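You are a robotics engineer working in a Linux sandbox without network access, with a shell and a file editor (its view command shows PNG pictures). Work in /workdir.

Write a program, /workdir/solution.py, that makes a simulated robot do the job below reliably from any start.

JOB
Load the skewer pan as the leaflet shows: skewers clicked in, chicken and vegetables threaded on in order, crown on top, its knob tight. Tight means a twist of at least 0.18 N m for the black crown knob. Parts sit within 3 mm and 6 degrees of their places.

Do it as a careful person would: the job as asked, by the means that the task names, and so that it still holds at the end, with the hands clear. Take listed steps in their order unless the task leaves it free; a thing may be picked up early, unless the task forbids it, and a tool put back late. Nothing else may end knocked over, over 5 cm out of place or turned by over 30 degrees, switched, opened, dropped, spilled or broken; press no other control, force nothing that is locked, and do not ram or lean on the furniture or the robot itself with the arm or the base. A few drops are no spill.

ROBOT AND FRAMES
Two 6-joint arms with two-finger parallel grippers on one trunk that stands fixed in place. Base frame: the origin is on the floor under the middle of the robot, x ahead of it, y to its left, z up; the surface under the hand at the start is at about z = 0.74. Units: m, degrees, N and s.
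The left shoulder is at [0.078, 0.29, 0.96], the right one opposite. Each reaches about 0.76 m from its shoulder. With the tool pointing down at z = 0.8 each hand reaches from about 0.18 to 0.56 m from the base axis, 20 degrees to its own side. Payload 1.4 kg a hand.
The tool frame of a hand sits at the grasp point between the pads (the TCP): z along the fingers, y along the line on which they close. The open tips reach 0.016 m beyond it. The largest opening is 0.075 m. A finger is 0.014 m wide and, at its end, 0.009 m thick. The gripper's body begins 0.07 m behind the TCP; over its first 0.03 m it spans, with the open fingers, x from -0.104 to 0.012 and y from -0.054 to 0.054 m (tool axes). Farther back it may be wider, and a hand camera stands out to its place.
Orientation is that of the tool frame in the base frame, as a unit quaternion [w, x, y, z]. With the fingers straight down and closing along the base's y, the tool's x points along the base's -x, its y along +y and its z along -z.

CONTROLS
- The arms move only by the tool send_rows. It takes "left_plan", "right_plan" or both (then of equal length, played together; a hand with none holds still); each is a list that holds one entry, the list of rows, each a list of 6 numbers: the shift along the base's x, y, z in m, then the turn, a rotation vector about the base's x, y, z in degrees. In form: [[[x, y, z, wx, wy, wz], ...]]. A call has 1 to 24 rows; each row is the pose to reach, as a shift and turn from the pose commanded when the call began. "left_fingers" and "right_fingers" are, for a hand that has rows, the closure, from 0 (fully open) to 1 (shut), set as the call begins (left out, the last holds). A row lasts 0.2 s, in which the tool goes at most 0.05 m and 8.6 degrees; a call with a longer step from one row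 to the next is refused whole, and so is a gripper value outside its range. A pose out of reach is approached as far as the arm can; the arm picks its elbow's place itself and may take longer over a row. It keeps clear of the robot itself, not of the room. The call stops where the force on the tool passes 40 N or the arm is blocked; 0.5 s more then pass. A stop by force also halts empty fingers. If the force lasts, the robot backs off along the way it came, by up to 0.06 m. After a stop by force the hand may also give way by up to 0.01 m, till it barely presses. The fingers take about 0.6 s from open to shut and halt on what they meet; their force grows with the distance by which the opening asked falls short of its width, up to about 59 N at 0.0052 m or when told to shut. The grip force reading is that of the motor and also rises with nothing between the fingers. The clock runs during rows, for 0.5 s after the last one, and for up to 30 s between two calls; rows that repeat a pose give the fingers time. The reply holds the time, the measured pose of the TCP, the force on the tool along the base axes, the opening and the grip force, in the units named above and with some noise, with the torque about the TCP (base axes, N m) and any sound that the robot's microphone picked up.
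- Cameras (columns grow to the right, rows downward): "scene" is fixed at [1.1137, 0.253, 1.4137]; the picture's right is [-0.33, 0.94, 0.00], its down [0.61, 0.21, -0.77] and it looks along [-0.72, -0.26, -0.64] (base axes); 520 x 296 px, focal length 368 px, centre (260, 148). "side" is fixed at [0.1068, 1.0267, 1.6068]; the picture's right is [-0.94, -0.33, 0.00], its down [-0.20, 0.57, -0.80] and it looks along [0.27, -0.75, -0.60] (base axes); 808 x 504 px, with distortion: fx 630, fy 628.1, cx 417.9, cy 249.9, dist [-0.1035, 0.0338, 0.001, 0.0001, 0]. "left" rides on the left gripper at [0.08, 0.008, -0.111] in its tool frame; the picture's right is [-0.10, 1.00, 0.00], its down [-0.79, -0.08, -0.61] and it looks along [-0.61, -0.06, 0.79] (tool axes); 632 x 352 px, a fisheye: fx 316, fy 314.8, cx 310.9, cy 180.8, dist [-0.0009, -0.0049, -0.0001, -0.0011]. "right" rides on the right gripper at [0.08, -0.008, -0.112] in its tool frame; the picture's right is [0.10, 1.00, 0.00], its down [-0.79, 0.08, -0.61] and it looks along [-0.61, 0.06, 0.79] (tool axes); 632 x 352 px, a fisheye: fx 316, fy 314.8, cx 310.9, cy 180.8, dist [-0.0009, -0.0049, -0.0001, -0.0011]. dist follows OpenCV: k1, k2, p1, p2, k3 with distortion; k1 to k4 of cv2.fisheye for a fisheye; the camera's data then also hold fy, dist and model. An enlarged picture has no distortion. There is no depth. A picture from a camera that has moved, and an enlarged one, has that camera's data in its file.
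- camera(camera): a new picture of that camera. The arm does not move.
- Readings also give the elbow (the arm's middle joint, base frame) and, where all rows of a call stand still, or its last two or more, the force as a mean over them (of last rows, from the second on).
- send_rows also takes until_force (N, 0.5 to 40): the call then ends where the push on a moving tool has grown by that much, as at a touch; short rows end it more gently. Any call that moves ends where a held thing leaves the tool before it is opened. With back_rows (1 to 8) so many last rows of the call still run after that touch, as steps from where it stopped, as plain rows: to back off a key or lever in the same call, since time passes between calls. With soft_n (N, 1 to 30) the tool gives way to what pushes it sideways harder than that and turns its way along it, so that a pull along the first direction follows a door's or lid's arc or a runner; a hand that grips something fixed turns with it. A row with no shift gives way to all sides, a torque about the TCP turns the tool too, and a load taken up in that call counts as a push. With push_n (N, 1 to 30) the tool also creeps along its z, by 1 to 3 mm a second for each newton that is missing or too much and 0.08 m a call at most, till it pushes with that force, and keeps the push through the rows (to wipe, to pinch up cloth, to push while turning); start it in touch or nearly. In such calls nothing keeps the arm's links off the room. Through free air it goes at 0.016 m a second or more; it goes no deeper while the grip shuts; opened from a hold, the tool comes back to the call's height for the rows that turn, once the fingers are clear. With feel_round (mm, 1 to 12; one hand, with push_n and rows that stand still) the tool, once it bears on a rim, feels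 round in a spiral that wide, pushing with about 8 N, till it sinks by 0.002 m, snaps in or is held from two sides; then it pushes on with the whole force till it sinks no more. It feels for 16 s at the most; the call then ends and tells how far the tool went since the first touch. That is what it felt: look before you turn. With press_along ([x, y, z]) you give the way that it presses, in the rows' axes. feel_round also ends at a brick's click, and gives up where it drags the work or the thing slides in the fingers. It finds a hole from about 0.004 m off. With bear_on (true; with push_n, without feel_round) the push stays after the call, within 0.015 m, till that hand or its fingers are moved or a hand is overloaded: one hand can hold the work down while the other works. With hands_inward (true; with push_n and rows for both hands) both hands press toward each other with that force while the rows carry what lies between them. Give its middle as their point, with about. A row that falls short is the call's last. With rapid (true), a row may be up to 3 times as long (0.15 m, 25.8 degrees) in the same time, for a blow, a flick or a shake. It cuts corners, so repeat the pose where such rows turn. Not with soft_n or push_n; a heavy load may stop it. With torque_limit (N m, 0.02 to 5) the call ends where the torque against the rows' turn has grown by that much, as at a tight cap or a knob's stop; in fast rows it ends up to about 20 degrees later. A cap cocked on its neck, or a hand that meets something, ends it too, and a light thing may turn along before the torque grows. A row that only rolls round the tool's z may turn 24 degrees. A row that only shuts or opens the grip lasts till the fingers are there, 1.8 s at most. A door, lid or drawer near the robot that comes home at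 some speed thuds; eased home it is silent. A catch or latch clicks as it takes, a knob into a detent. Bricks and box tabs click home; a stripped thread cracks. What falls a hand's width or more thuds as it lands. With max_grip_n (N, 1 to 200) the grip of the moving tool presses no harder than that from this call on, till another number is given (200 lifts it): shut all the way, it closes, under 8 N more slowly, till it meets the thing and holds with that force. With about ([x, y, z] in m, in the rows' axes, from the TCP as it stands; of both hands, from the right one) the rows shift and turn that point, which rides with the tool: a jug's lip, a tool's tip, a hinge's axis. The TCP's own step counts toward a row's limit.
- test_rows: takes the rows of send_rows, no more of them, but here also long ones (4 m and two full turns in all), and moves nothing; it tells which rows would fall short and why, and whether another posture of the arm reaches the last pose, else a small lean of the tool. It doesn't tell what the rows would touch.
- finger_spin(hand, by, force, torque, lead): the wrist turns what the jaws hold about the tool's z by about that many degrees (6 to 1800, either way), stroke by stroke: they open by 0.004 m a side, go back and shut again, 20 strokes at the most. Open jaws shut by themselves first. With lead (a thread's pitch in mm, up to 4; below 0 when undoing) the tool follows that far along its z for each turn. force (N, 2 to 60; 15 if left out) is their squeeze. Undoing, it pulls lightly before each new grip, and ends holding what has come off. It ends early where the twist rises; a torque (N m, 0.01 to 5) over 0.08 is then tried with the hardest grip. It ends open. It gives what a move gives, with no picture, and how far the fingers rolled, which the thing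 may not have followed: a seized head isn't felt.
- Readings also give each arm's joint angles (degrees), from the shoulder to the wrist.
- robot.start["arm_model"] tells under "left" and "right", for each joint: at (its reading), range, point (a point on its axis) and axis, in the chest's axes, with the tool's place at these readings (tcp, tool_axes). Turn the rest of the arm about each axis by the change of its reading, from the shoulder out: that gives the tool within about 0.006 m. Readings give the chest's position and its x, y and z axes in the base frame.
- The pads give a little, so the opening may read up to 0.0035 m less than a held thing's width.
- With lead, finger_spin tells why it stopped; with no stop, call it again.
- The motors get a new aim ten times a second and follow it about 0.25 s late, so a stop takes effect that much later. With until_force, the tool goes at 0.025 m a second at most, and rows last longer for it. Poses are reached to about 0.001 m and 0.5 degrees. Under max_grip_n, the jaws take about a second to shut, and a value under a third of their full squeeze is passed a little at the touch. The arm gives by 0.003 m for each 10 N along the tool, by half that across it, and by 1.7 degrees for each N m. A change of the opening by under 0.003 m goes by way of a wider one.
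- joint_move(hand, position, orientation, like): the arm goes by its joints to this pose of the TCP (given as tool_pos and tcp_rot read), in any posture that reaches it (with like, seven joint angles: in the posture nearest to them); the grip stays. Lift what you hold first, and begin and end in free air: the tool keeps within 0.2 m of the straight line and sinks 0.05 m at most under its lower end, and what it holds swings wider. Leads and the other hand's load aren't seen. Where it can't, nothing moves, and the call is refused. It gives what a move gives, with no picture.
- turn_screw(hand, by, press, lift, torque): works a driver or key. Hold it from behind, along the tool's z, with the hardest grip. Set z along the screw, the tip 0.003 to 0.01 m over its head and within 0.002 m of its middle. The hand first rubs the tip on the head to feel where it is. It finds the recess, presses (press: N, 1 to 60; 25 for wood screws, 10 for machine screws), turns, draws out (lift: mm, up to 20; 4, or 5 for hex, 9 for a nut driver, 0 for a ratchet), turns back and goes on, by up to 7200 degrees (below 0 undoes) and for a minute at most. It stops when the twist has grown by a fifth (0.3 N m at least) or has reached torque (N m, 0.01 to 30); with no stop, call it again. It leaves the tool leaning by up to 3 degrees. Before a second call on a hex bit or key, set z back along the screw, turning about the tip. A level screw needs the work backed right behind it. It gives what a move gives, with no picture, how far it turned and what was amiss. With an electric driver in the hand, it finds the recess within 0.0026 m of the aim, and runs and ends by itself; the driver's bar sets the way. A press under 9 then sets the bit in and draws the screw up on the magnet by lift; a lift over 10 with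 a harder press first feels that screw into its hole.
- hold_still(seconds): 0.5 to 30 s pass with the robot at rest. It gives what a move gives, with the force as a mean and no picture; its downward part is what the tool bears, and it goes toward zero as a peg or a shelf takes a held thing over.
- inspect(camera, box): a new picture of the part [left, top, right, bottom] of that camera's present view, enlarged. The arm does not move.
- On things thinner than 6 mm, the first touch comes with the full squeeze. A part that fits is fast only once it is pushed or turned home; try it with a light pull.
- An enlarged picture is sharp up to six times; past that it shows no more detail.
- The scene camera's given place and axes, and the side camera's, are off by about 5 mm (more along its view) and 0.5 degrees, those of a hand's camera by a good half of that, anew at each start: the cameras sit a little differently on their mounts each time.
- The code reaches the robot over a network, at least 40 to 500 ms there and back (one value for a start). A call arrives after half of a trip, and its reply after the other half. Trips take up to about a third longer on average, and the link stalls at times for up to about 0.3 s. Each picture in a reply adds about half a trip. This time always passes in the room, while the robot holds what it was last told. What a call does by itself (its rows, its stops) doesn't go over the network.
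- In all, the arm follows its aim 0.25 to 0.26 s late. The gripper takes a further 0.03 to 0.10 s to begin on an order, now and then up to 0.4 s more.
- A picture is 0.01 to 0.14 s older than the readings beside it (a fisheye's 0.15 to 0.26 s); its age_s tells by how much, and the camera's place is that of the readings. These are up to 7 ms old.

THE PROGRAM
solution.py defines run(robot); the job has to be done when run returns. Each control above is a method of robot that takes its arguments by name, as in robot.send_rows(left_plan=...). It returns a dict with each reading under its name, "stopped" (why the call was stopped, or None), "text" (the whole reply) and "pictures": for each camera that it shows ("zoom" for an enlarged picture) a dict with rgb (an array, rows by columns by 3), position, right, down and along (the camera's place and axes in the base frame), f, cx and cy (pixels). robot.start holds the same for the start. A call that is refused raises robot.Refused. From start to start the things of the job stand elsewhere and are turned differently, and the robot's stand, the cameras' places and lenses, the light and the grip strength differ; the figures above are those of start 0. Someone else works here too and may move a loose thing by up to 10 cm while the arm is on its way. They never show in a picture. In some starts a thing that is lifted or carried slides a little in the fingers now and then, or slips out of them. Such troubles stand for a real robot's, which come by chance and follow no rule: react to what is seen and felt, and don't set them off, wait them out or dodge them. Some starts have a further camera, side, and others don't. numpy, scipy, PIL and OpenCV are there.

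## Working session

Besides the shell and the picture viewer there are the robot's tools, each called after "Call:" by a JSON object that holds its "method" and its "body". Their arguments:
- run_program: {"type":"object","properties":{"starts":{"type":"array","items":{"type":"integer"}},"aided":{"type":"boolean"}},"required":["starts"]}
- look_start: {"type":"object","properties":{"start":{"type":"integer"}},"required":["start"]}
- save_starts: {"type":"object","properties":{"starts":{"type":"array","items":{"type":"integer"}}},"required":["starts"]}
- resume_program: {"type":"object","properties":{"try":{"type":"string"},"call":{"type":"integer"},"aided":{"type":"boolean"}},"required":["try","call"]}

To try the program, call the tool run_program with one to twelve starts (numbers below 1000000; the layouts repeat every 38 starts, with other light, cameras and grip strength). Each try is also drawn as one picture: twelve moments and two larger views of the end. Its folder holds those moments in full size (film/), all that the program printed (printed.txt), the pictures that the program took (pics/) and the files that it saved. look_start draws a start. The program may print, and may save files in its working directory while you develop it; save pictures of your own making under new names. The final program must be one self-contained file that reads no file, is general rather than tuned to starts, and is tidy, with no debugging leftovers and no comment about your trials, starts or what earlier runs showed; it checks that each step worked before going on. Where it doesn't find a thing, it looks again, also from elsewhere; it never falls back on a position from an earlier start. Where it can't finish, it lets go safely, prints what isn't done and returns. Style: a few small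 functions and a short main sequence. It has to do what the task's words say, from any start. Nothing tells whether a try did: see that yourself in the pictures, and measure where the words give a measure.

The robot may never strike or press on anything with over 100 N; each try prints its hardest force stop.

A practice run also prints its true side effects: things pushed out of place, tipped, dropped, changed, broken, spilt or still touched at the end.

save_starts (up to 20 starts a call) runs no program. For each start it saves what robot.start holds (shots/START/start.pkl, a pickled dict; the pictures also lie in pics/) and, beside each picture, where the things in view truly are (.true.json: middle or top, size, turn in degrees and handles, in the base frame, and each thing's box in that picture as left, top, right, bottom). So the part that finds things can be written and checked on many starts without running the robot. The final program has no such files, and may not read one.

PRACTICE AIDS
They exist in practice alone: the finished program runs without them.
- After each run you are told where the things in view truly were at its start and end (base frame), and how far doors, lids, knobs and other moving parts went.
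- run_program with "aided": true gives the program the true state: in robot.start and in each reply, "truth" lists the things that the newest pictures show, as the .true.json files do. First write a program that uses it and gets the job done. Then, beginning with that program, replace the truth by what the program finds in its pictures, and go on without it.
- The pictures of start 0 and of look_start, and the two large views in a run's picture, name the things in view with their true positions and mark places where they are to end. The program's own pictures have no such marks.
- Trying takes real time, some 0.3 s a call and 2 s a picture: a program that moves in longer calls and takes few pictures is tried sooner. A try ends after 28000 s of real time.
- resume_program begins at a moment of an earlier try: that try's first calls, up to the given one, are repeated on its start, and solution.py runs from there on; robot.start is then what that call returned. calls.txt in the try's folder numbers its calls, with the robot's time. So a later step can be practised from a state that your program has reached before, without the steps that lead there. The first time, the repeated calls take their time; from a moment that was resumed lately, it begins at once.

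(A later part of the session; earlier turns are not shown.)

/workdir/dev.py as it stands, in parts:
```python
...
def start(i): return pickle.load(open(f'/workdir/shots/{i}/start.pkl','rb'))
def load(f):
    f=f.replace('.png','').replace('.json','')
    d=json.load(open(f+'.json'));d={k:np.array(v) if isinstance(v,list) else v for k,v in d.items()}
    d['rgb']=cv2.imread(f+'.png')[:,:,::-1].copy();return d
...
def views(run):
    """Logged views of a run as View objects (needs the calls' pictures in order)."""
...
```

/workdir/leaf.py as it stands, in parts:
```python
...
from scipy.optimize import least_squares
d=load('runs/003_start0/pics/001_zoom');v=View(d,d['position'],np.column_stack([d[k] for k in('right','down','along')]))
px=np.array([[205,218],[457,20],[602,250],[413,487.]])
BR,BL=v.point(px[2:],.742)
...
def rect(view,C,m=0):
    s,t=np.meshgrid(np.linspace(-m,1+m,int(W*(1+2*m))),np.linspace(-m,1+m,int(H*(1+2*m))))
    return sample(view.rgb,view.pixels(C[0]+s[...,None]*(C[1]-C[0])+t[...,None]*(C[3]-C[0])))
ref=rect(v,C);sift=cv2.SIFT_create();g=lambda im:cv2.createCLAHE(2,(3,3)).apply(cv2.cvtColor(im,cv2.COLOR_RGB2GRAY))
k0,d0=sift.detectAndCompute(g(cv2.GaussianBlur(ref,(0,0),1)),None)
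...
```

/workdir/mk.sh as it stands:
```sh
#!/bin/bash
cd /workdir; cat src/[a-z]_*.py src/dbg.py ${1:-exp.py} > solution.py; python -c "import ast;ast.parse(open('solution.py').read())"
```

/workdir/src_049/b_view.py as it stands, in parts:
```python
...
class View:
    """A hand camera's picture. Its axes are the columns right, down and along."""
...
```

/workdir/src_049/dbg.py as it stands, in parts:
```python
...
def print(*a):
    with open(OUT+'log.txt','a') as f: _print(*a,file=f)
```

View /workdir/pics/m.png

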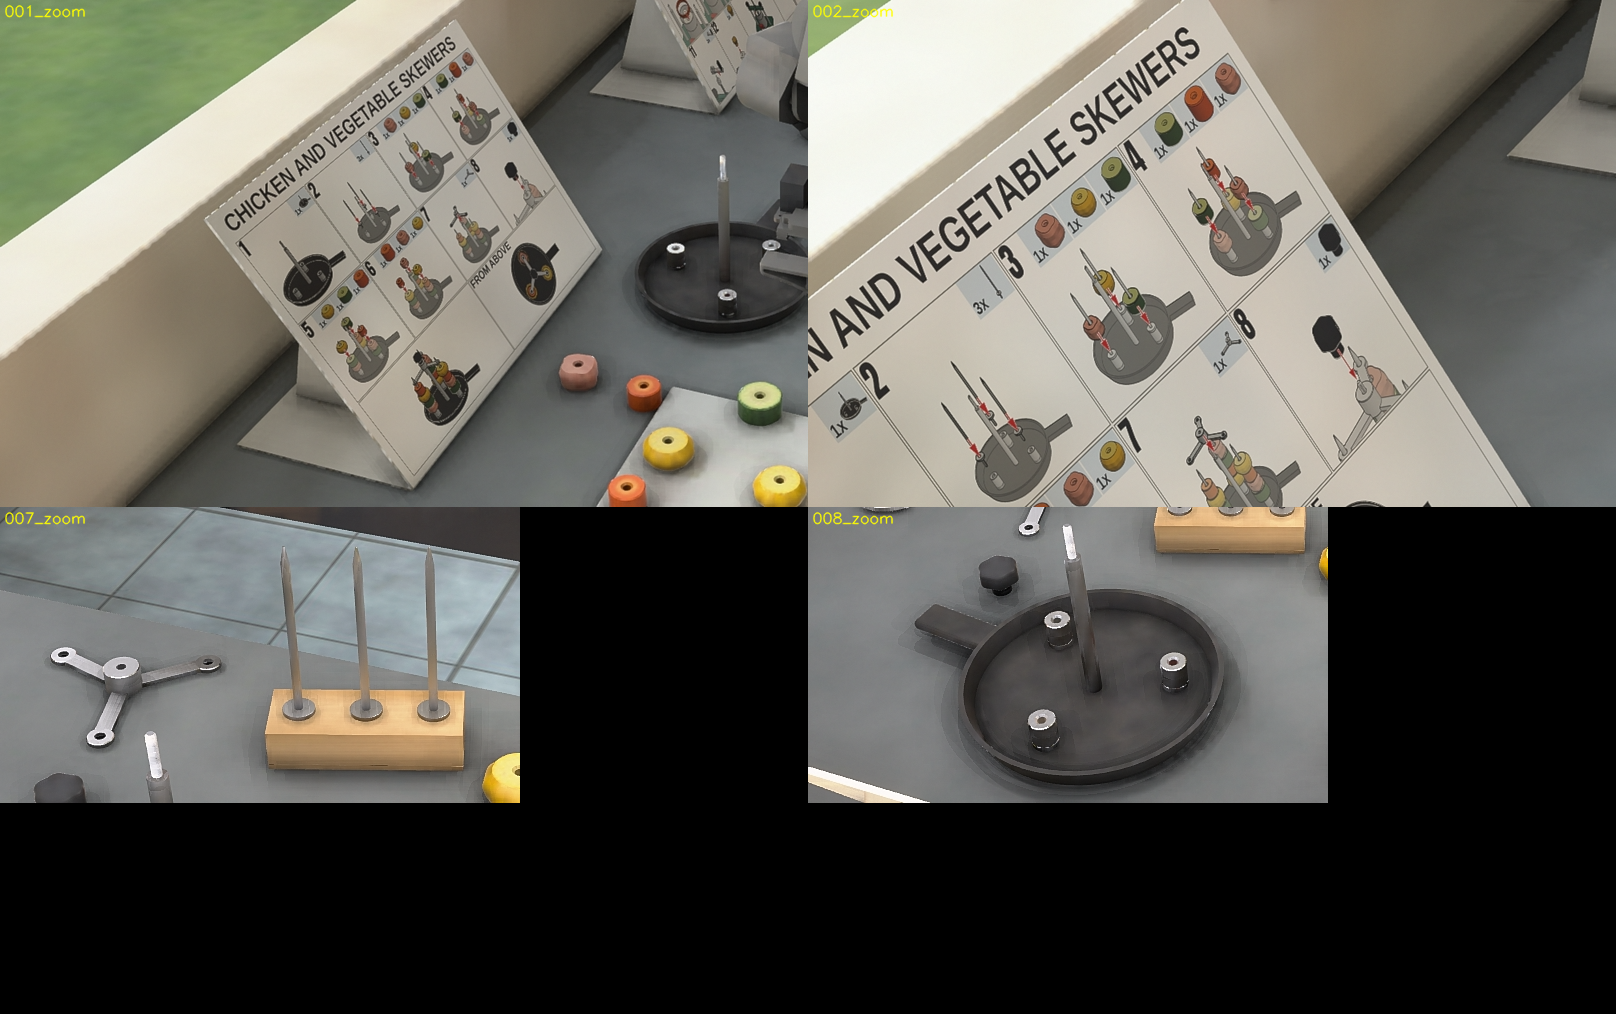

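```bash
cd /workdir; python - <<'E'
s=open('leaf.py').read()
s=s.replace("""d=load('runs/003_start0/pics/001_zoom');v=View(d,d['position'],np.column_stack([d[k] for k in('right','down','along')]))
px=np.array([[205,218],[457,20],[602,250],[413,487.]])""","""d=load('shots/0/pics/000_side');v=View(d,d['position'],np.column_stack([d[k] for k in('right','down','along')]))
px0=np.array([[205,218],[457,20],[602,250],[413,487.]]);Z=cv2.imread('runs/003_start0/pics/001_zoom.png')[:,:,::-1].copy()
sf=cv2.SIFT_create();ka,da=sf.detectAndCompute(Z,None);kb,db=sf.detectAndCompute(cv2.resize(d['rgb'],None,fx=2,fy=2),None)
m=[a for a,b in cv2.BFMatcher().knnMatch(da,db,k=2) if a.distance<.75*b.distance]
Hm,_=cv2.findHomography(np.float32([ka[x.queryIdx].pt for x in m]),np.float32([kb[x.trainIdx].pt for x in m])/2,cv2.RANSAC,2)
px=cv2.perspectiveTransform(px0[None],Hm)[0]
px=cv2.undistortPoints(px[None],np.array([[d['f'],0,d['cx']],[0,d['fy'],d['cy']],[0,0,1]]),d['dist'])[0 if 0 else slice(None)].reshape(-1,2)*v.f+v.centre""")
s=s.replace("ref=rect(v,C);","ref=cv2.warpPerspective(Z,cv2.getPerspectiveTransform(np.float32(px0),np.float32([[0,0],[W,0],[W,H],[0,H]])),(W,H));")
open('leaf.py','w').write(s)
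open('leaf2.py','w').write('''
import pickle,cv2,numpy as np
ref,maps=pickle.load(open('/workdir/leaf.pkl','rb'));T=[]
for l,m in enumerate([ref]+maps):
    m=np.zeros_like(ref) if m is None else m
    t=np.hstack([m[38:135,215:430],m[130:227,10:225]]).astype(np.float32);t=np.clip(t*215/np.maximum(np.percentile(t.reshape(-1,3),70,axis=0),1),0,255).astype(np.uint8)
    h=cv2.cvtColor(t,cv2.COLOR_RGB2HSV);h[...,1]=np.clip(h[...,1]*1.7,0,255);t=cv2.cvtColor(h,cv2.COLOR_HSV2BGR)
    cv2.putText(t,str(l-1),(2,92),0,.5,(255,0,0),2);T.append(t)
T+=[0*T[0]]*(-len(T)%4)
cv2.imwrite('/workdir/pics/leaf.png',np.vstack([np.hstack(T[i:i+4]) for i in range(0,len(T),4)]))
''')
E
python leaf.py 2>&1 | tail -8 && python leaf2.py
```

```text
[[ 0.88  0.26  1.01]
 [ 0.88 -0.17  1.01]
 [ 0.73 -0.17  0.74]
 [ 0.73  0.26  0.74]]
0 104; 1 100; 2 456; 3 284; 4 374; 5 197; 6 204; 7 340; 8 199; 9 175; 10 242; 11 233; 12 161; 13 306; 14 288; 15 189; 16 202; 17 240; 18 269; 19 148; 20 429; 21 194; 22 141; 23 275; 24 346; 25 252; 26 154; 27 142; 28 326; 29 57; 30 115; 31 290; 32 239; 33 0; 34 87; 35 145; 36 123; 37 214; 
```

View /workdir/pics/leaf.png

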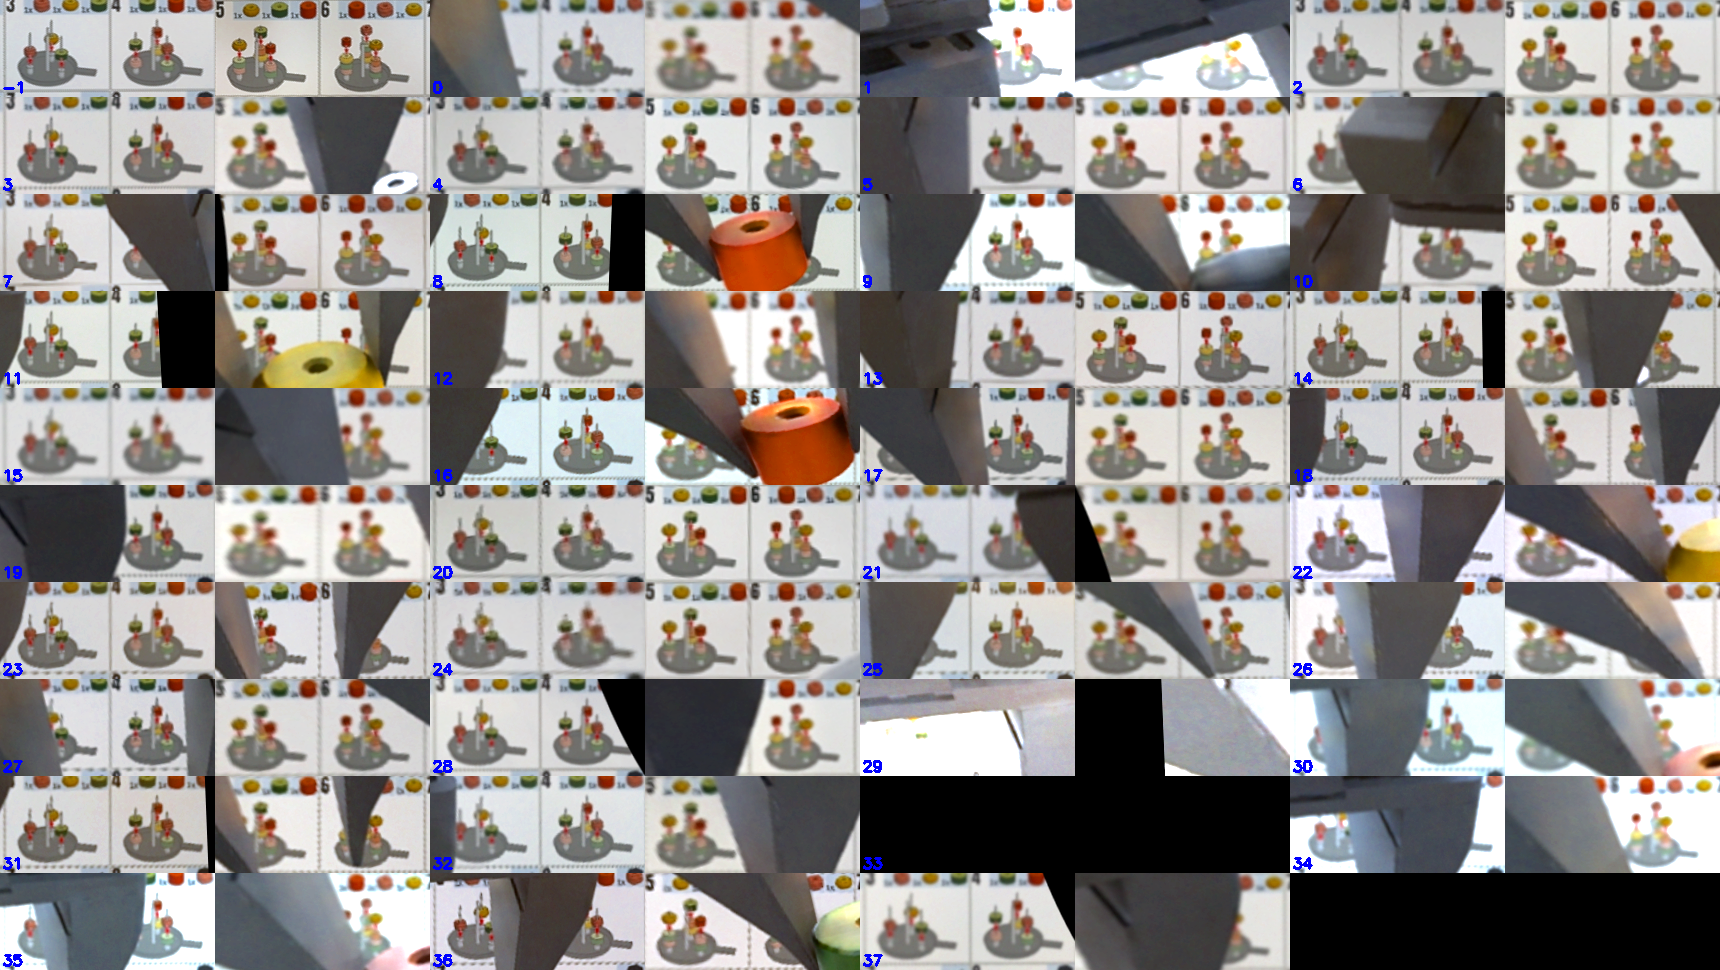

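```bash
cd /workdir; cat s2a.log s2b.log | wc -l; grep -hv ' OK ' s2a.log s2b.log | cut -c1-500
```

```text
38
```

```bash
cd /workdir; cat > setb.py <<'E'
import sys,glob,os,json,numpy as np
from PIL import Image,ImageDraw
rows=[]
for s in sys.argv[1:]:
    F=sorted([f for f in glob.glob('runs/%s/pics/*.png'%s) if not os.path.basename(f).startswith('000')],key=lambda p:int(os.path.basename(p).split('_')[0]))
    k=''.join(os.path.basename(f).split('_')[1][0] for f in F)
    import re
    for m in re.finditer('r{6,}',k):
        i=m.start()
        if i>12: rows.append((s,F[i-2:i]))
W=260;C=3
m=Image.new('RGB',(W*2*C+20*C,W*((len(rows)+C-1)//C)))
for n,(s,fs) in enumerate(rows):
    for j,f in enumerate(fs):
        im=Image.open(f).convert('RGB').resize((W,W));ImageDraw.Draw(im).text((5,5),s[4:]+' '+os.path.basename(f),fill=(255,255,0))
        m.paste(im,((W*2+20)*(n%C)+W*j,W*(n//C)))
m.save('pics/setb.png');print(len(rows))
E
python setb.py 049_start191 049_start192 049_start194 049_start195
```

```text
6
```

View /workdir/pics/setb.png

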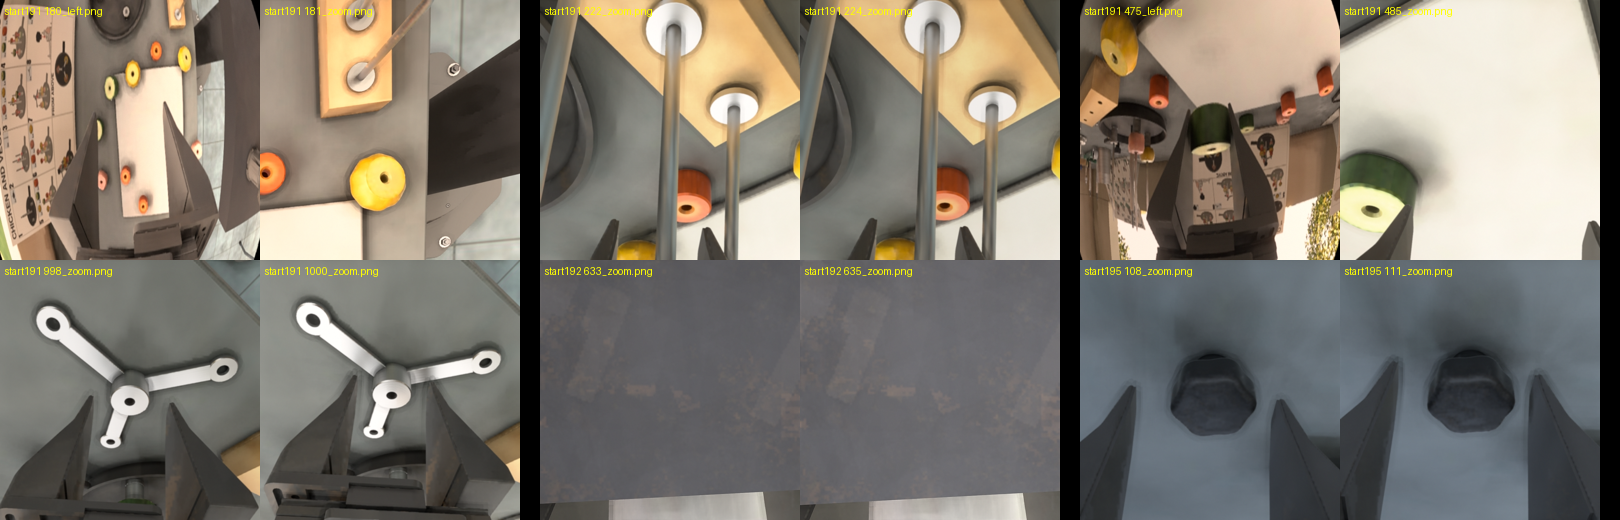

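```bash
cd /workdir; python - <<'E'
import glob,pickle,os
n=0
for f in sorted(glob.glob('runs/0[3-4]*_start*/views.pkl')):
    try: L=pickle.load(open(f,'rb'))
    except Exception: continue
    n+=1;seen={}
    for l in L[-40:]:
        for t in l['truth'] or []:
            tl=t.get('tilt',0)
            if 40<tl<140 and t['centre'][2]<.80: seen[t['name']]=(t['centre'],tl)
    if seen: print(f.split('/')[1],seen)
print(n)
E
```

```text
93
```

```bash
cd /workdir; python - <<'E'
import glob,pickle,os,collections
c=collections.Counter()
for f in sorted(glob.glob('runs/0[2-4]*_start*/views.pkl')):
    try: L=pickle.load(open(f,'rb'))
    except Exception: continue
    seen={}
    for l in L:
        for t in l['truth'] or []:
            tl=t.get('tilt',0);c[int(tl//20)]+=1
            if 40<tl and t['centre'][2]<.80: seen[t['name']]=(t['centre'],tl)
    if seen: print(f.split('/')[1],seen)
print(c)
E
grep -n "truth" src/dbg.py | head -5; cat exp.py | head
```

```text
026_start0 {'chicken chunk': ([0.553, 0.229, 0.759], 90)}
029_start1 {'steel skewer': ([0.392, -0.237, 0.747], 94)}
029_start11 {'chicken chunk': ([0.614, -0.318, 0.759], 90)}
029_start4 {'squash round': ([0.563, -0.194, 0.76], 41)}
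029_start6 {'chicken chunk': ([0.316, 0.049, 0.769], 90)}
043_start86 {'squash round': ([0.55, -0.242, 0.757], 180)}
Counter({0: 570426, 1: 18980, 4: 1124, 9: 239, 2: 68, 3: 45, 5: 8, 6: 6})
23:def sounds(r): return [l for l in r['text'].split('\n') if l.strip() and not l.startswith(('left_','right_','clock','chest','truth','taken','stops so far','left joints','right joints')) and 'cx and cy' not in l and 'picture' not in l and 'pics/' not in l]
24:def things(r,name): return [t for t in r.get('truth',[]) if name in t['name']]
25:def pan_truth(r):
35:            if r.get('truth'): s.last=r;TRUE.update({(t['name'],round(t['centre'][0],2),round(t['centre'][1],2)):t for t in r['truth']})
41:    v=_look(s,*a,**k);v.n=Spy.n;LOG.append(dict(n=Spy.n,zoom=bool(a),side=s.side,pos=v.pos,axes=v.axes,tool=s.pose(),gap=s.gap,q=s.links(),state=s.state.copy(),cov=s.cov.copy(),truth=Spy.me.last.get('truth')))
```

```bash
cd /workdir; cat s2a.log s2b.log | wc -l; grep -hv ' OK ' s2a.log s2b.log | cut -c1-400; pkill -f stress2.py; ./mk.sh; tail -5 solution.py | cut -c1-100
```

```text
40
    if not isinstance(e,Trouble): print('CRASH',traceback.format_exc())
    print('TROUBLE',e)
_print=print
def print(*a):
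    with open(OUT+'log.txt','a') as f: _print(*a,file=f)
```

Call:
{"method": "run_program", "body": {"starts": [200,202,203,205,206,207,210,211,214,215,219,221], "aided": true}}

```text
start 200: the program ran to its end; ended at 1622 s after 854 calls; force stops 0; side effects: none; picture: runs/051_start200/film.png
truly, at the start (base frame, m): skewer pan middle [0.541, -0.233, 0.821], turned -93.0 degrees; squash round middle [0.365, 0.174, 0.761], turned -25.0 degrees; chicken chunk middle [0.486, 0.098, 0.761], turned -79.0 degrees; courgette round middle [0.275, -0.026, 0.751], turned -76.0 degrees; carrot round middle [0.592, -0.041, 0.751], turned 135.0 degrees; courgette round middle [0.498, 0.033, 0.761], turned -12.0 degrees; chicken chunk middle [0.26, 0.227, 0.751], turned -42.0 degrees; courgette round middle [0.607, 0.04, 0.751], turned 90.0 degrees; squash round middle [0.423, 0.005, 0.761], turned 21.0 degrees; carrot round middle [0.514, 0.276, 0.757], turned 131.0 degrees; chicken chunk middle [0.711, 0.155, 0.751], turned 115.0 degrees; carrot round middle [0.528, -0.057, 0.751], turned -179.0 degrees; squash round middle [0.354, 0.309, 0.751], turned 121.0 degrees; three-armed crown middle [0.354, -0.376, 0.749], turned -88.0 degrees; steel skewer middle [0.368, -0.123, 0.823], turned -121.0 degrees; steel skewer middle [0.345, -0.162, 0.823], turned -121.0 degrees
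truly, at the end (base frame, m): skewer pan middle [0.506, -0.235, 0.821], turned -98.0 degrees; squash round middle [0.487, -0.144, 0.828], turned -117.0 degrees; chicken chunk middle [0.488, -0.145, 0.784], turned 176.0 degrees; courgette round middle [0.487, -0.144, 0.806], turned -76.0 degrees; carrot round middle [0.572, -0.211, 0.806], turned 136.0 degrees; courgette round middle [0.472, -0.252, 0.784], turned -40.0 degrees; chicken chunk middle [0.571, -0.211, 0.85], turned -71.0 degrees; courgette round middle [0.571, -0.211, 0.828], turned 74.0 degrees; squash round middle [0.572, -0.211, 0.784], turned -7.0 degrees; carrot round middle [0.487, -0.144, 0.85], turned 165.0 degrees; chicken chunk middle [0.472, -0.251, 0.806], turned 82.0 degrees; carrot round middle [0.472, -0.251, 0.828], turned -136.0 degrees; squash round middle [0.471, -0.251, 0.85], turned 20.0 degrees; three-armed crown middle [0.525, -0.205, 0.884], turned -98.0 degrees; steel skewer middle [0.572, -0.211, 0.823], turned -166.0 degrees; steel skewer middle [0.488, -0.144, 0.823], turned -136.0 degrees

start 202: the program ran to its end; ended at 1700 s after 994 calls; force stops 0; side effects: none; picture: runs/051_start202/film.png
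truly, at the start (base frame, m): skewer pan middle [0.547, -0.09, 0.821], turned -99.0 degrees; squash round middle [0.489, 0.265, 0.761], turned -80.0 degrees; chicken chunk middle [0.378, 0.346, 0.761], turned 2.0 degrees; courgette round middle [0.609, 0.107, 0.751], turned 106.0 degrees; carrot round middle [0.272, 0.376, 0.751], turned 118.0 degrees; courgette round middle [0.346, 0.066, 0.751], turned 107.0 degrees; chicken chunk middle [0.413, 0.229, 0.761], turned 43.0 degrees; courgette round middle [0.295, 0.304, 0.757], turned -138.0 degrees; squash round middle [0.602, 0.281, 0.751], turned 50.0 degrees; carrot round middle [0.496, 0.089, 0.751], turned -85.0 degrees; chicken chunk middle [0.309, 0.465, 0.751], turned -45.0 degrees; carrot round middle [0.273, 0.095, 0.751], turned 41.0 degrees; squash round middle [0.54, 0.418, 0.758], turned 87.0 degrees; three-armed crown middle [0.343, -0.228, 0.749], turned -89.0 degrees; steel skewer middle [0.374, -0.006, 0.823], turned -82.0 degrees; steel skewer middle [0.38, -0.051, 0.823], turned -82.0 degrees
truly, at the end (base frame, m): skewer pan middle [0.518, -0.21, 0.821], turned -83.0 degrees; squash round middle [0.475, -0.128, 0.828], turned -171.0 degrees; chicken chunk middle [0.575, -0.169, 0.85], turned -97.0 degrees; courgette round middle [0.476, -0.128, 0.806], turned 37.0 degrees; carrot round middle [0.475, -0.128, 0.85], turned 61.0 degrees; courgette round middle [0.489, -0.234, 0.784], turned 47.0 degrees; chicken chunk middle [0.476, -0.128, 0.784], turned 12.0 degrees; courgette round middle [0.575, -0.17, 0.828], turned -159.0 degrees; squash round middle [0.575, -0.17, 0.784], turned 23.0 degrees; carrot round middle [0.489, -0.234, 0.828], turned -133.0 degrees; chicken chunk middle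 [0.49, -0.234, 0.806], turned -75.0 degrees; carrot round middle [0.575, -0.169, 0.806], turned -2.0 degrees; squash round middle [0.489, -0.234, 0.85], turned -11.0 degrees; three-armed crown middle [0.528, -0.175, 0.884], turned -83.0 degrees; steel skewer middle [0.575, -0.169, 0.823], turned -152.0 degrees; steel skewer middle [0.476, -0.128, 0.823], turned -126.0 degrees

start 203: the program ran to its end; ended at 1699 s after 955 calls; force stops 0; side effects: none; picture: runs/051_start203/film.png
truly, at the start (base frame, m): skewer pan middle [0.499, -0.177, 0.821], turned -105.0 degrees; squash round middle [0.559, 0.078, 0.751], turned -172.0 degrees; chicken chunk middle [0.354, 0.361, 0.751], turned -70.0 degrees; courgette round middle [0.46, 0.151, 0.761], turned 74.0 degrees; carrot round middle [0.334, -0.081, 0.751], turned -166.0 degrees; courgette round middle [0.264, 0.328, 0.757], turned -105.0 degrees; chicken chunk middle [0.424, 0.085, 0.761], turned 144.0 degrees; courgette round middle [0.552, 0.345, 0.751], turned 157.0 degrees; squash round middle [0.346, 0.099, 0.761], turned 115.0 degrees; carrot round middle [0.231, 0.215, 0.751], turned 81.0 degrees; chicken chunk middle [0.427, 0.017, 0.761], turned 19.0 degrees; carrot round middle [0.582, 0.174, 0.751], turned -146.0 degrees; squash round middle [0.226, 0.116, 0.751], turned -81.0 degrees; three-armed crown middle [0.26, -0.295, 0.749], turned 25.0 degrees; steel skewer middle [0.258, -0.067, 0.823], turned -95.0 degrees; steel skewer middle [0.254, -0.111, 0.823], turned -95.0 degrees
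truly, at the end (base frame, m): skewer pan middle [0.499, -0.177, 0.821], turned -105.0 degrees; squash round middle [0.491, -0.085, 0.828], turned 129.0 degrees; chicken chunk middle [0.567, -0.161, 0.85], turned 142.0 degrees; courgette round middle [0.463, -0.188, 0.784], turned 46.0 degrees; carrot round middle [0.567, -0.161, 0.806], turned -167.0 degrees; courgette round middle [0.568, -0.16, 0.828], turned 89.0 degrees; chicken chunk middle [0.491, -0.086, 0.784], turned 146.0 degrees; courgette round middle [0.491, -0.085, 0.806], turned 142.0 degrees; squash round middle [0.567, -0.161, 0.784], turned 85.0 degrees; carrot round middle [0.491, -0.085, 0.85], turned 71.0 degrees; chicken chunk middle [0.464, -0.189, 0.806], turned -10.0 degrees; carrot round middle [0.463, -0.189, 0.828], turned 174.0 degrees; squash round middle [0.463, -0.189, 0.85], turned -129.0 degrees; three-armed crown middle [0.496, -0.155, 0.884], turned 135.0 degrees; steel skewer middle [0.492, -0.085, 0.823], turned -155.0 degrees; steel skewer middle [0.464, -0.189, 0.823], turned -171.0 degrees

start 205: the program ran to its end; ended at 1155 s after 628 calls; force stops 0; side effects: none; picture: runs/051_start205/film.png
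truly, at the start (base frame, m): skewer pan middle [0.679, 0.0, 0.821], turned -45.0 degrees; squash round middle [0.462, 0.039, 0.756], turned 67.0 degrees; chicken chunk middle [0.365, 0.228, 0.761], turned -121.0 degrees; courgette round middle [0.315, 0.322, 0.761], turned -157.0 degrees; carrot round middle [0.342, -0.024, 0.751], turned -27.0 degrees; courgette round middle [0.319, 0.076, 0.761], turned 77.0 degrees; chicken chunk middle [0.243, 0.093, 0.751], turned 53.0 degrees; courgette round middle [0.432, -0.05, 0.751], turned 5.0 degrees; squash round middle [0.543, 0.237, 0.751], turned -10.0 degrees; carrot round middle [0.479, 0.391, 0.751], turned 112.0 degrees; chicken chunk middle [0.14, 0.224, 0.751], turned 48.0 degrees; carrot round middle [0.203, 0.288, 0.751], turned -147.0 degrees; squash round middle [0.457, 0.192, 0.761], turned 30.0 degrees; three-armed crown middle [0.676, -0.257, 0.749], turned -52.0 degrees; steel skewer middle [0.521, -0.077, 0.823], turned -39.0 degrees; steel skewer middle [0.557, -0.105, 0.823], turned -39.0 degrees
truly, at the end (base frame, m): skewer pan middle [0.679, 0.0, 0.821], turned -45.0 degrees; squash round middle [0.462, 0.039, 0.756], turned 67.0 degrees; chicken chunk middle [0.365, 0.228, 0.761], turned -121.0 degrees; courgette round middle [0.315, 0.322, 0.761], turned -157.0 degrees; carrot round middle [0.342, -0.024, 0.751], turned -27.0 degrees; courgette round middle [0.319, 0.076, 0.761], turned 77.0 degrees; chicken chunk middle [0.243, 0.093, 0.751], turned 53.0 degrees; courgette round middle [0.432, -0.05, 0.751], turned 5.0 degrees; squash round middle [0.543, 0.237, 0.751], turned -10.0 degrees; carrot round middle [0.479, 0.391, 0.751], turned 112.0 degrees; chicken chunk middle [0.14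, 0.224, 0.751], turned 48.0 degrees; carrot round middle [0.203, 0.288, 0.751], turned -147.0 degrees; squash round middle [0.457, 0.192, 0.761], turned 30.0 degrees; three-armed crown middle [0.676, -0.257, 0.749], turned -52.0 degrees; steel skewer middle [0.521, -0.077, 0.823], turned -39.0 degrees; steel skewer middle [0.557, -0.105, 0.823], turned -39.0 degrees

start 206: the program ran to its end; ended at 1767 s after 1005 calls; force stops 0; side effects: none; picture: runs/051_start206/film.png
truly, at the start (base frame, m): skewer pan middle [0.503, -0.204, 0.821], turned -77.0 degrees; squash round middle [0.273, -0.035, 0.751], turned -61.0 degrees; chicken chunk middle [0.239, 0.37, 0.751], turned -80.0 degrees; courgette round middle [0.631, 0.199, 0.751], turned 17.0 degrees; carrot round middle [0.307, 0.366, 0.751], turned -41.0 degrees; courgette round middle [0.512, 0.218, 0.751], turned 57.0 degrees; chicken chunk middle [0.376, 0.353, 0.751], turned 116.0 degrees; courgette round middle [0.287, 0.271, 0.761], turned -49.0 degrees; squash round middle [0.399, 0.267, 0.761], turned 142.0 degrees; carrot round middle [0.461, 0.137, 0.761], turned -88.0 degrees; chicken chunk middle [0.468, 0.289, 0.761], turned -167.0 degrees; carrot round middle [0.222, 0.155, 0.751], turned 50.0 degrees; squash round middle [0.478, 0.028, 0.761], turned -71.0 degrees; three-armed crown middle [0.275, -0.346, 0.749], turned -93.0 degrees; steel skewer middle [0.247, -0.108, 0.823], turned -85.0 degrees; steel skewer middle [0.251, -0.153, 0.823], turned -85.0 degrees
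truly, at the end (base frame, m): skewer pan middle [0.503, -0.204, 0.821], turned -77.0 degrees; squash round middle [0.452, -0.127, 0.828], turned -47.0 degrees; chicken chunk middle [0.555, -0.156, 0.85], turned 160.0 degrees; courgette round middle [0.453, -0.125, 0.806], turned -89.0 degrees; carrot round middle [0.476, -0.23, 0.828], turned -117.0 degrees; courgette round middle [0.556, -0.156, 0.828], turned -21.0 degrees; chicken chunk middle [0.478, -0.231, 0.806], turned 118.0 degrees; courgette round middle [0.477, -0.23, 0.784], turned -112.0 degrees; squash round middle [0.476, -0.23, 0.85], turned 97.0 degrees; carrot round middle [0.556, -0.157, 0.806], turned -103.0 degrees; chicken chunk middle [0.453, -0.126, 0.784], turned 102.0 degrees; carrot round middle [0.452, -0.125, 0.85], turned -132.0 degrees; squash round middle [0.555, -0.157, 0.784], turned -132.0 degrees; three-armed crown middle [0.484, -0.16, 0.884], turned 43.0 degrees; steel skewer middle [0.555, -0.157, 0.823], turned -149.0 degrees; steel skewer middle [0.453, -0.126, 0.823], turned -118.0 degrees

start 207: the program ran to its end; ended at 1592 s after 879 calls; force stops 0; side effects: none; picture: runs/051_start207/film.png
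truly, at the start (base frame, m): skewer pan middle [0.574, -0.285, 0.821], turned -89.0 degrees; squash round middle [0.481, 0.102, 0.761], turned 63.0 degrees; chicken chunk middle [0.337, 0.251, 0.751], turned 134.0 degrees; courgette round middle [0.515, -0.019, 0.761], turned -38.0 degrees; carrot round middle [0.652, -0.06, 0.751], turned -33.0 degrees; courgette round middle [0.386, -0.141, 0.751], turned 121.0 degrees; chicken chunk middle [0.636, 0.018, 0.751], turned -17.0 degrees; courgette round middle [0.406, 0.041, 0.761], turned -7.0 degrees; squash round middle [0.317, 0.009, 0.751], turned -41.0 degrees; carrot round middle [0.649, 0.124, 0.751], turned -30.0 degrees; chicken chunk middle [0.425, 0.24, 0.751], turned 81.0 degrees; carrot round middle [0.451, -0.034, 0.761], turned 171.0 degrees; squash round middle [0.526, 0.266, 0.751], turned 37.0 degrees; three-armed crown middle [0.401, -0.421, 0.749], turned -88.0 degrees; steel skewer middle [0.425, -0.216, 0.823], turned -93.0 degrees; steel skewer middle [0.422, -0.261, 0.823], turned -93.0 degrees
truly, at the end (base frame, m): skewer pan middle [0.557, -0.28, 0.821], turned -70.0 degrees; squash round middle [0.604, -0.228, 0.784], turned 19.0 degrees; chicken chunk middle [0.499, -0.209, 0.784], turned 90.0 degrees; courgette round middle [0.499, -0.209, 0.806], turned -101.0 degrees; carrot round middle [0.535, -0.31, 0.828], turned -49.0 degrees; courgette round middle [0.535, -0.309, 0.784], turned 110.0 degrees; chicken chunk middle [0.535, -0.309, 0.806], turned -42.0 degrees; courgette round middle [0.604, -0.228, 0.828], turned -52.0 degrees; squash round middle [0.499, -0.208, 0.828], turned 20.0 degrees; carrot round middle [0.498, -0.209, 0.85], turned -105.0 degrees; chicken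 chunk middle [0.604, -0.228, 0.85], turned -9.0 degrees; carrot round middle [0.604, -0.228, 0.806], turned 141.0 degrees; squash round middle [0.534, -0.31, 0.85], turned 60.0 degrees; three-armed crown middle [0.56, -0.244, 0.884], turned -70.0 degrees; steel skewer middle [0.604, -0.228, 0.823], turned -32.0 degrees; steel skewer middle [0.535, -0.31, 0.823], turned -180.0 degrees

start 210: the program ran to its end; ended at 2180 s after 1137 calls; force stops 0; side effects: none; picture: runs/051_start210/film.png
truly, at the start (base frame, m): skewer pan middle [0.413, -0.183, 0.821], turned -90.0 degrees; squash round middle [0.328, 0.062, 0.761], turned -108.0 degrees; chicken chunk middle [0.223, 0.375, 0.751], turned 93.0 degrees; courgette round middle [0.228, 0.126, 0.761], turned -118.0 degrees; carrot round middle [0.57, 0.378, 0.751], turned 81.0 degrees; courgette round middle [0.312, -0.012, 0.751], turned -3.0 degrees; chicken chunk middle [0.173, 0.255, 0.751], turned -84.0 degrees; courgette round middle [0.498, 0.05, 0.751], turned 80.0 degrees; squash round middle [0.322, 0.222, 0.761], turned 17.0 degrees; carrot round middle [0.194, -0.061, 0.751], turned -75.0 degrees; chicken chunk middle [0.248, 0.308, 0.761], turned 28.0 degrees; carrot round middle [0.377, 0.324, 0.757], turned 9.0 degrees; squash round middle [0.523, 0.285, 0.751], turned 19.0 degrees; three-armed crown middle [0.214, -0.327, 0.749], turned 173.0 degrees; steel skewer middle [0.225, -0.12, 0.823], turned -93.0 degrees; steel skewer middle [0.223, -0.165, 0.823], turned -93.0 degrees
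truly, at the end (base frame, m): skewer pan middle [0.422, -0.19, 0.821], turned -93.0 degrees; squash round middle [0.485, -0.159, 0.784], turned -150.0 degrees; chicken chunk middle [0.39, -0.208, 0.806], turned 25.0 degrees; courgette round middle [0.485, -0.159, 0.828], turned -156.0 degrees; carrot round middle [0.486, -0.158, 0.806], turned -8.0 degrees; courgette round middle [0.394, -0.102, 0.806], turned -20.0 degrees; chicken chunk middle [0.485, -0.158, 0.85], turned -136.0 degrees; courgette round middle [0.39, -0.208, 0.784], turned 66.0 degrees; squash round middle [0.394, -0.101, 0.828], turned -60.0 degrees; carrot round middle [0.394, -0.101, 0.85], turned 32.0 degrees; chicken chunk middle [0.394, -0.101, 0.784], turned -69.0 degrees; carrot round middle [0.389, -0.208, 0.828], turned -106.0 degrees; squash round middle [0.389, -0.209, 0.85], turned -45.0 degrees; three-armed crown middle [0.438, -0.157, 0.884], turned -93.0 degrees; steel skewer middle [0.485, -0.159, 0.823], turned 177.0 degrees; steel skewer middle [0.395, -0.101, 0.823], turned 174.0 degrees

start 211: the program ran to its end; ended at 1811 s after 1027 calls; force stops 0; side effects: none; picture: runs/051_start211/film.png
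truly, at the start (base frame, m): skewer pan middle [0.645, -0.19, 0.821], turned -88.0 degrees; squash round middle [0.735, 0.054, 0.751], turned 11.0 degrees; chicken chunk middle [0.377, 0.285, 0.751], turned -67.0 degrees; courgette round middle [0.727, 0.329, 0.751], turned 177.0 degrees; carrot round middle [0.372, 0.017, 0.751], turned -33.0 degrees; courgette round middle [0.558, 0.227, 0.761], turned 19.0 degrees; chicken chunk middle [0.373, 0.18, 0.751], turned 166.0 degrees; courgette round middle [0.441, -0.043, 0.751], turned -114.0 degrees; squash round middle [0.563, 0.301, 0.761], turned 26.0 degrees; carrot round middle [0.56, 0.064, 0.761], turned 45.0 degrees; chicken chunk middle [0.433, 0.354, 0.751], turned -31.0 degrees; carrot round middle [0.549, 0.125, 0.761], turned 171.0 degrees; squash round middle [0.704, 0.133, 0.751], turned 50.0 degrees; three-armed crown middle [0.445, -0.355, 0.749], turned 159.0 degrees; steel skewer middle [0.466, -0.108, 0.823], turned -86.0 degrees; steel skewer middle [0.469, -0.153, 0.823], turned -86.0 degrees
truly, at the end (base frame, m): skewer pan middle [0.612, -0.269, 0.821], turned -45.0 degrees; squash round middle [0.604, -0.306, 0.85], turned -13.0 degrees; chicken chunk middle [0.605, -0.306, 0.806], turned -109.0 degrees; courgette round middle [0.632, -0.202, 0.828], turned 121.0 degrees; carrot round middle [0.605, -0.306, 0.828], turned -63.0 degrees; courgette round middle [0.528, -0.229, 0.806], turned 24.0 degrees; chicken chunk middle [0.528, -0.23, 0.784], turned -176.0 degrees; courgette round middle [0.604, -0.306, 0.784], turned 163.0 degrees; squash round middle [0.632, -0.202, 0.784], turned 43.0 degrees; carrot round middle [0.632, -0.202, 0.806], turned 13.0 degrees; chicken chunk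 middle [0.632, -0.202, 0.85], turned -175.0 degrees; carrot round middle [0.528, -0.23, 0.85], turned 148.0 degrees; squash round middle [0.528, -0.229, 0.828], turned 28.0 degrees; three-armed crown middle [0.593, -0.26, 0.884], turned -165.0 degrees; steel skewer middle [0.528, -0.23, 0.823], turned -70.0 degrees; steel skewer middle [0.604, -0.306, 0.823], turned -174.0 degrees

start 214: the program ran to its end; ended at 2209 s after 1380 calls; force stops 0; side effects: none; picture: runs/051_start214/film.png
truly, at the start (base frame, m): skewer pan middle [0.462, -0.258, 0.821], turned -79.0 degrees; squash round middle [0.423, 0.157, 0.761], turned 145.0 degrees; chicken chunk middle [0.154, 0.129, 0.751], turned -54.0 degrees; courgette round middle [0.609, 0.185, 0.751], turned 38.0 degrees; carrot round middle [0.319, 0.143, 0.761], turned -65.0 degrees; courgette round middle [0.528, 0.29, 0.751], turned 30.0 degrees; chicken chunk middle [0.207, 0.314, 0.751], turned 121.0 degrees; courgette round middle [0.517, 0.042, 0.751], turned 54.0 degrees; squash round middle [0.31, 0.223, 0.761], turned 40.0 degrees; carrot round middle [0.367, 0.082, 0.761], turned -48.0 degrees; chicken chunk middle [0.235, 0.168, 0.761], turned 121.0 degrees; carrot round middle [0.179, -0.075, 0.751], turned 14.0 degrees; squash round middle [0.567, -0.056, 0.751], turned 119.0 degrees; three-armed crown middle [0.238, -0.412, 0.749], turned -86.0 degrees; steel skewer middle [0.285, -0.108, 0.823], turned -82.0 degrees; steel skewer middle [0.291, -0.152, 0.823], turned -82.0 degrees
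truly, at the end (base frame, m): skewer pan middle [0.462, -0.258, 0.821], turned -79.0 degrees; squash round middle [0.435, -0.284, 0.85], turned 129.0 degrees; chicken chunk middle [0.517, -0.213, 0.85], turned -56.0 degrees; courgette round middle [0.516, -0.213, 0.828], turned -5.0 degrees; carrot round middle [0.516, -0.214, 0.806], turned -92.0 degrees; courgette round middle [0.416, -0.178, 0.806], turned -102.0 degrees; chicken chunk middle [0.415, -0.178, 0.784], turned -27.0 degrees; courgette round middle [0.435, -0.284, 0.784], turned 52.0 degrees; squash round middle [0.516, -0.214, 0.784], turned -33.0 degrees; carrot round middle [0.434, -0.283, 0.828], turned 173.0 degrees; chicken chunk middle [0.435, -0.283, 0.806], turned 77.0 degrees; carrot round middle [0.415, -0.179, 0.85], turned -87.0 degrees; squash round middle [0.415, -0.178, 0.828], turned 75.0 degrees; three-armed crown middle [0.471, -0.222, 0.884], turned -79.0 degrees; steel skewer middle [0.435, -0.284, 0.823], turned -161.0 degrees; steel skewer middle [0.415, -0.178, 0.823], turned -83.0 degrees

start 215: the program ran to its end; ended at 2032 s after 860 calls; force stops 0; side effects: none; picture: runs/051_start215/film.png
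truly, at the start (base frame, m): skewer pan middle [0.63, -0.162, 0.821], turned -87.0 degrees; squash round middle [0.388, 0.042, 0.751], turned 77.0 degrees; chicken chunk middle [0.459, 0.362, 0.761], turned 139.0 degrees; courgette round middle [0.591, 0.316, 0.761], turned -132.0 degrees; carrot round middle [0.553, 0.199, 0.761], turned 123.0 degrees; courgette round middle [0.578, 0.017, 0.751], turned -90.0 degrees; chicken chunk middle [0.709, 0.378, 0.751], turned 94.0 degrees; courgette round middle [0.76, 0.3, 0.751], turned 172.0 degrees; squash round middle [0.466, 0.085, 0.761], turned -103.0 degrees; carrot round middle [0.698, 0.06, 0.751], turned -26.0 degrees; chicken chunk middle [0.504, 0.291, 0.761], turned -7.0 degrees; carrot round middle [0.371, 0.292, 0.751], turned -127.0 degrees; squash round middle [0.621, 0.174, 0.761], turned 16.0 degrees; three-armed crown middle [0.448, -0.291, 0.749], turned 85.0 degrees; steel skewer middle [0.42, -0.055, 0.823], turned -97.0 degrees; steel skewer middle [0.415, -0.1, 0.823], turned -97.0 degrees
truly, at the end (base frame, m): skewer pan middle [0.549, -0.162, 0.821], turned -96.0 degrees; squash round middle [0.526, -0.072, 0.828], turned 3.0 degrees; chicken chunk middle [0.527, -0.072, 0.784], turned 37.0 degrees; courgette round middle [0.516, -0.179, 0.784], turned 171.0 degrees; carrot round middle [0.517, -0.179, 0.828], turned 148.0 degrees; courgette round middle [0.526, -0.072, 0.806], turned -135.0 degrees; chicken chunk middle [0.615, -0.134, 0.85], turned -24.0 degrees; courgette round middle [0.614, -0.135, 0.828], turned 110.0 degrees; squash round middle [0.614, -0.134, 0.784], turned -103.0 degrees; carrot round middle [0.698, 0.06, 0.751], turned -26.0 degrees; chicken chunk middle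 [0.516, -0.179, 0.806], turned -81.0 degrees; carrot round middle [0.614, -0.135, 0.806], turned 174.0 degrees; squash round middle [0.618, 0.174, 0.761], turned 17.0 degrees; three-armed crown middle [0.448, -0.291, 0.749], turned 85.0 degrees; steel skewer middle [0.516, -0.179, 0.823], turned -141.0 degrees; steel skewer middle [0.527, -0.072, 0.823], turned -154.0 degrees

start 219: the program ran to its end; ended at 1957 s after 1011 calls; force stops 0; side effects: none; picture: runs/051_start219/film.png
truly, at the start (base frame, m): skewer pan middle [0.491, -0.021, 0.821], turned -88.0 degrees; squash round middle [0.263, 0.291, 0.761], turned -117.0 degrees; chicken chunk middle [0.329, 0.381, 0.761], turned 168.0 degrees; courgette round middle [0.284, 0.507, 0.751], turned 82.0 degrees; carrot round middle [0.242, 0.115, 0.751], turned -49.0 degrees; courgette round middle [0.365, 0.514, 0.751], turned 128.0 degrees; chicken chunk middle [0.561, 0.416, 0.751], turned 169.0 degrees; courgette round middle [0.312, 0.196, 0.761], turned 139.0 degrees; squash round middle [0.562, 0.177, 0.751], turned -148.0 degrees; carrot round middle [0.464, 0.523, 0.751], turned -11.0 degrees; chicken chunk middle [0.487, 0.385, 0.761], turned -1.0 degrees; carrot round middle [0.226, 0.396, 0.751], turned 62.0 degrees; squash round middle [0.448, 0.237, 0.761], turned -81.0 degrees; three-armed crown middle [0.277, -0.178, 0.749], turned -89.0 degrees; steel skewer middle [0.325, 0.024, 0.823], turned -115.0 degrees; steel skewer middle [0.306, -0.017, 0.823], turned -115.0 degrees
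truly, at the end (base frame, m): skewer pan middle [0.461, -0.082, 0.821], turned -80.0 degrees; squash round middle [0.415, -0.002, 0.828], turned 152.0 degrees; chicken chunk middle [0.516, -0.038, 0.85], turned 110.0 degrees; courgette round middle [0.516, -0.038, 0.828], turned -23.0 degrees; carrot round middle [0.516, -0.039, 0.806], turned -94.0 degrees; courgette round middle [0.415, -0.003, 0.806], turned 106.0 degrees; chicken chunk middle [0.415, -0.002, 0.784], turned 156.0 degrees; courgette round middle [0.434, -0.108, 0.784], turned 111.0 degrees; squash round middle [0.516, -0.039, 0.784], turned 165.0 degrees; carrot round middle [0.435, -0.108, 0.828], turned -88.0 degrees; chicken chunk middle [0.434, -0.108, 0.806], turned -61.0 degrees; carrot round middle [0.416, -0.003, 0.85], turned 35.0 degrees; squash round middle [0.434, -0.108, 0.85], turned -110.0 degrees; three-armed crown middle [0.47, -0.047, 0.884], turned -81.0 degrees; steel skewer middle [0.516, -0.038, 0.823], turned -146.0 degrees; steel skewer middle [0.415, -0.002, 0.823], turned -111.0 degrees

start 221: the program ran to its end; ended at 1721 s after 961 calls; force stops 0; side effects: none; picture: runs/051_start221/film.png
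truly, at the start (base frame, m): skewer pan middle [0.614, -0.133, 0.821], turned -80.0 degrees; squash round middle [0.494, 0.206, 0.761], turned -80.0 degrees; chicken chunk middle [0.539, 0.382, 0.756], turned -143.0 degrees; courgette round middle [0.438, -0.04, 0.751], turned -85.0 degrees; carrot round middle [0.332, 0.002, 0.751], turned -81.0 degrees; courgette round middle [0.39, 0.258, 0.761], turned 89.0 degrees; chicken chunk middle [0.43, 0.338, 0.761], turned -121.0 degrees; courgette round middle [0.567, 0.296, 0.761], turned 36.0 degrees; squash round middle [0.531, 0.073, 0.761], turned 176.0 degrees; carrot round middle [0.676, 0.212, 0.751], turned -141.0 degrees; chicken chunk middle [0.6, 0.185, 0.757], turned 0.0 degrees; carrot round middle [0.694, 0.091, 0.751], turned -75.0 degrees; squash round middle [0.318, 0.224, 0.751], turned 32.0 degrees; three-armed crown middle [0.39, -0.307, 0.749], turned -176.0 degrees; steel skewer middle [0.371, -0.094, 0.823], turned -102.0 degrees; steel skewer middle [0.361, -0.138, 0.823], turned -102.0 degrees
truly, at the end (base frame, m): skewer pan middle [0.577, -0.151, 0.821], turned -52.0 degrees; squash round middle [0.564, -0.186, 0.85], turned -60.0 degrees; chicken chunk middle [0.605, -0.087, 0.85], turned 143.0 degrees; courgette round middle [0.564, -0.186, 0.784], turned -97.0 degrees; carrot round middle [0.605, -0.087, 0.806], turned -61.0 degrees; courgette round middle [0.499, -0.1, 0.806], turned 93.0 degrees; chicken chunk middle [0.564, -0.186, 0.806], turned -117.0 degrees; courgette round middle [0.605, -0.087, 0.828], turned 25.0 degrees; squash round middle [0.605, -0.087, 0.784], turned 149.0 degrees; carrot round middle [0.499, -0.1, 0.85], turned -105.0 degrees; chicken chunk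 middle [0.499, -0.1, 0.784], turned -36.0 degrees; carrot round middle [0.565, -0.186, 0.828], turned -55.0 degrees; squash round middle [0.499, -0.1, 0.828], turned 68.0 degrees; three-armed crown middle [0.568, -0.116, 0.884], turned -52.0 degrees; steel skewer middle [0.605, -0.086, 0.823], turned -113.0 degrees; steel skewer middle [0.499, -0.101, 0.823], turned -97.0 degrees
```

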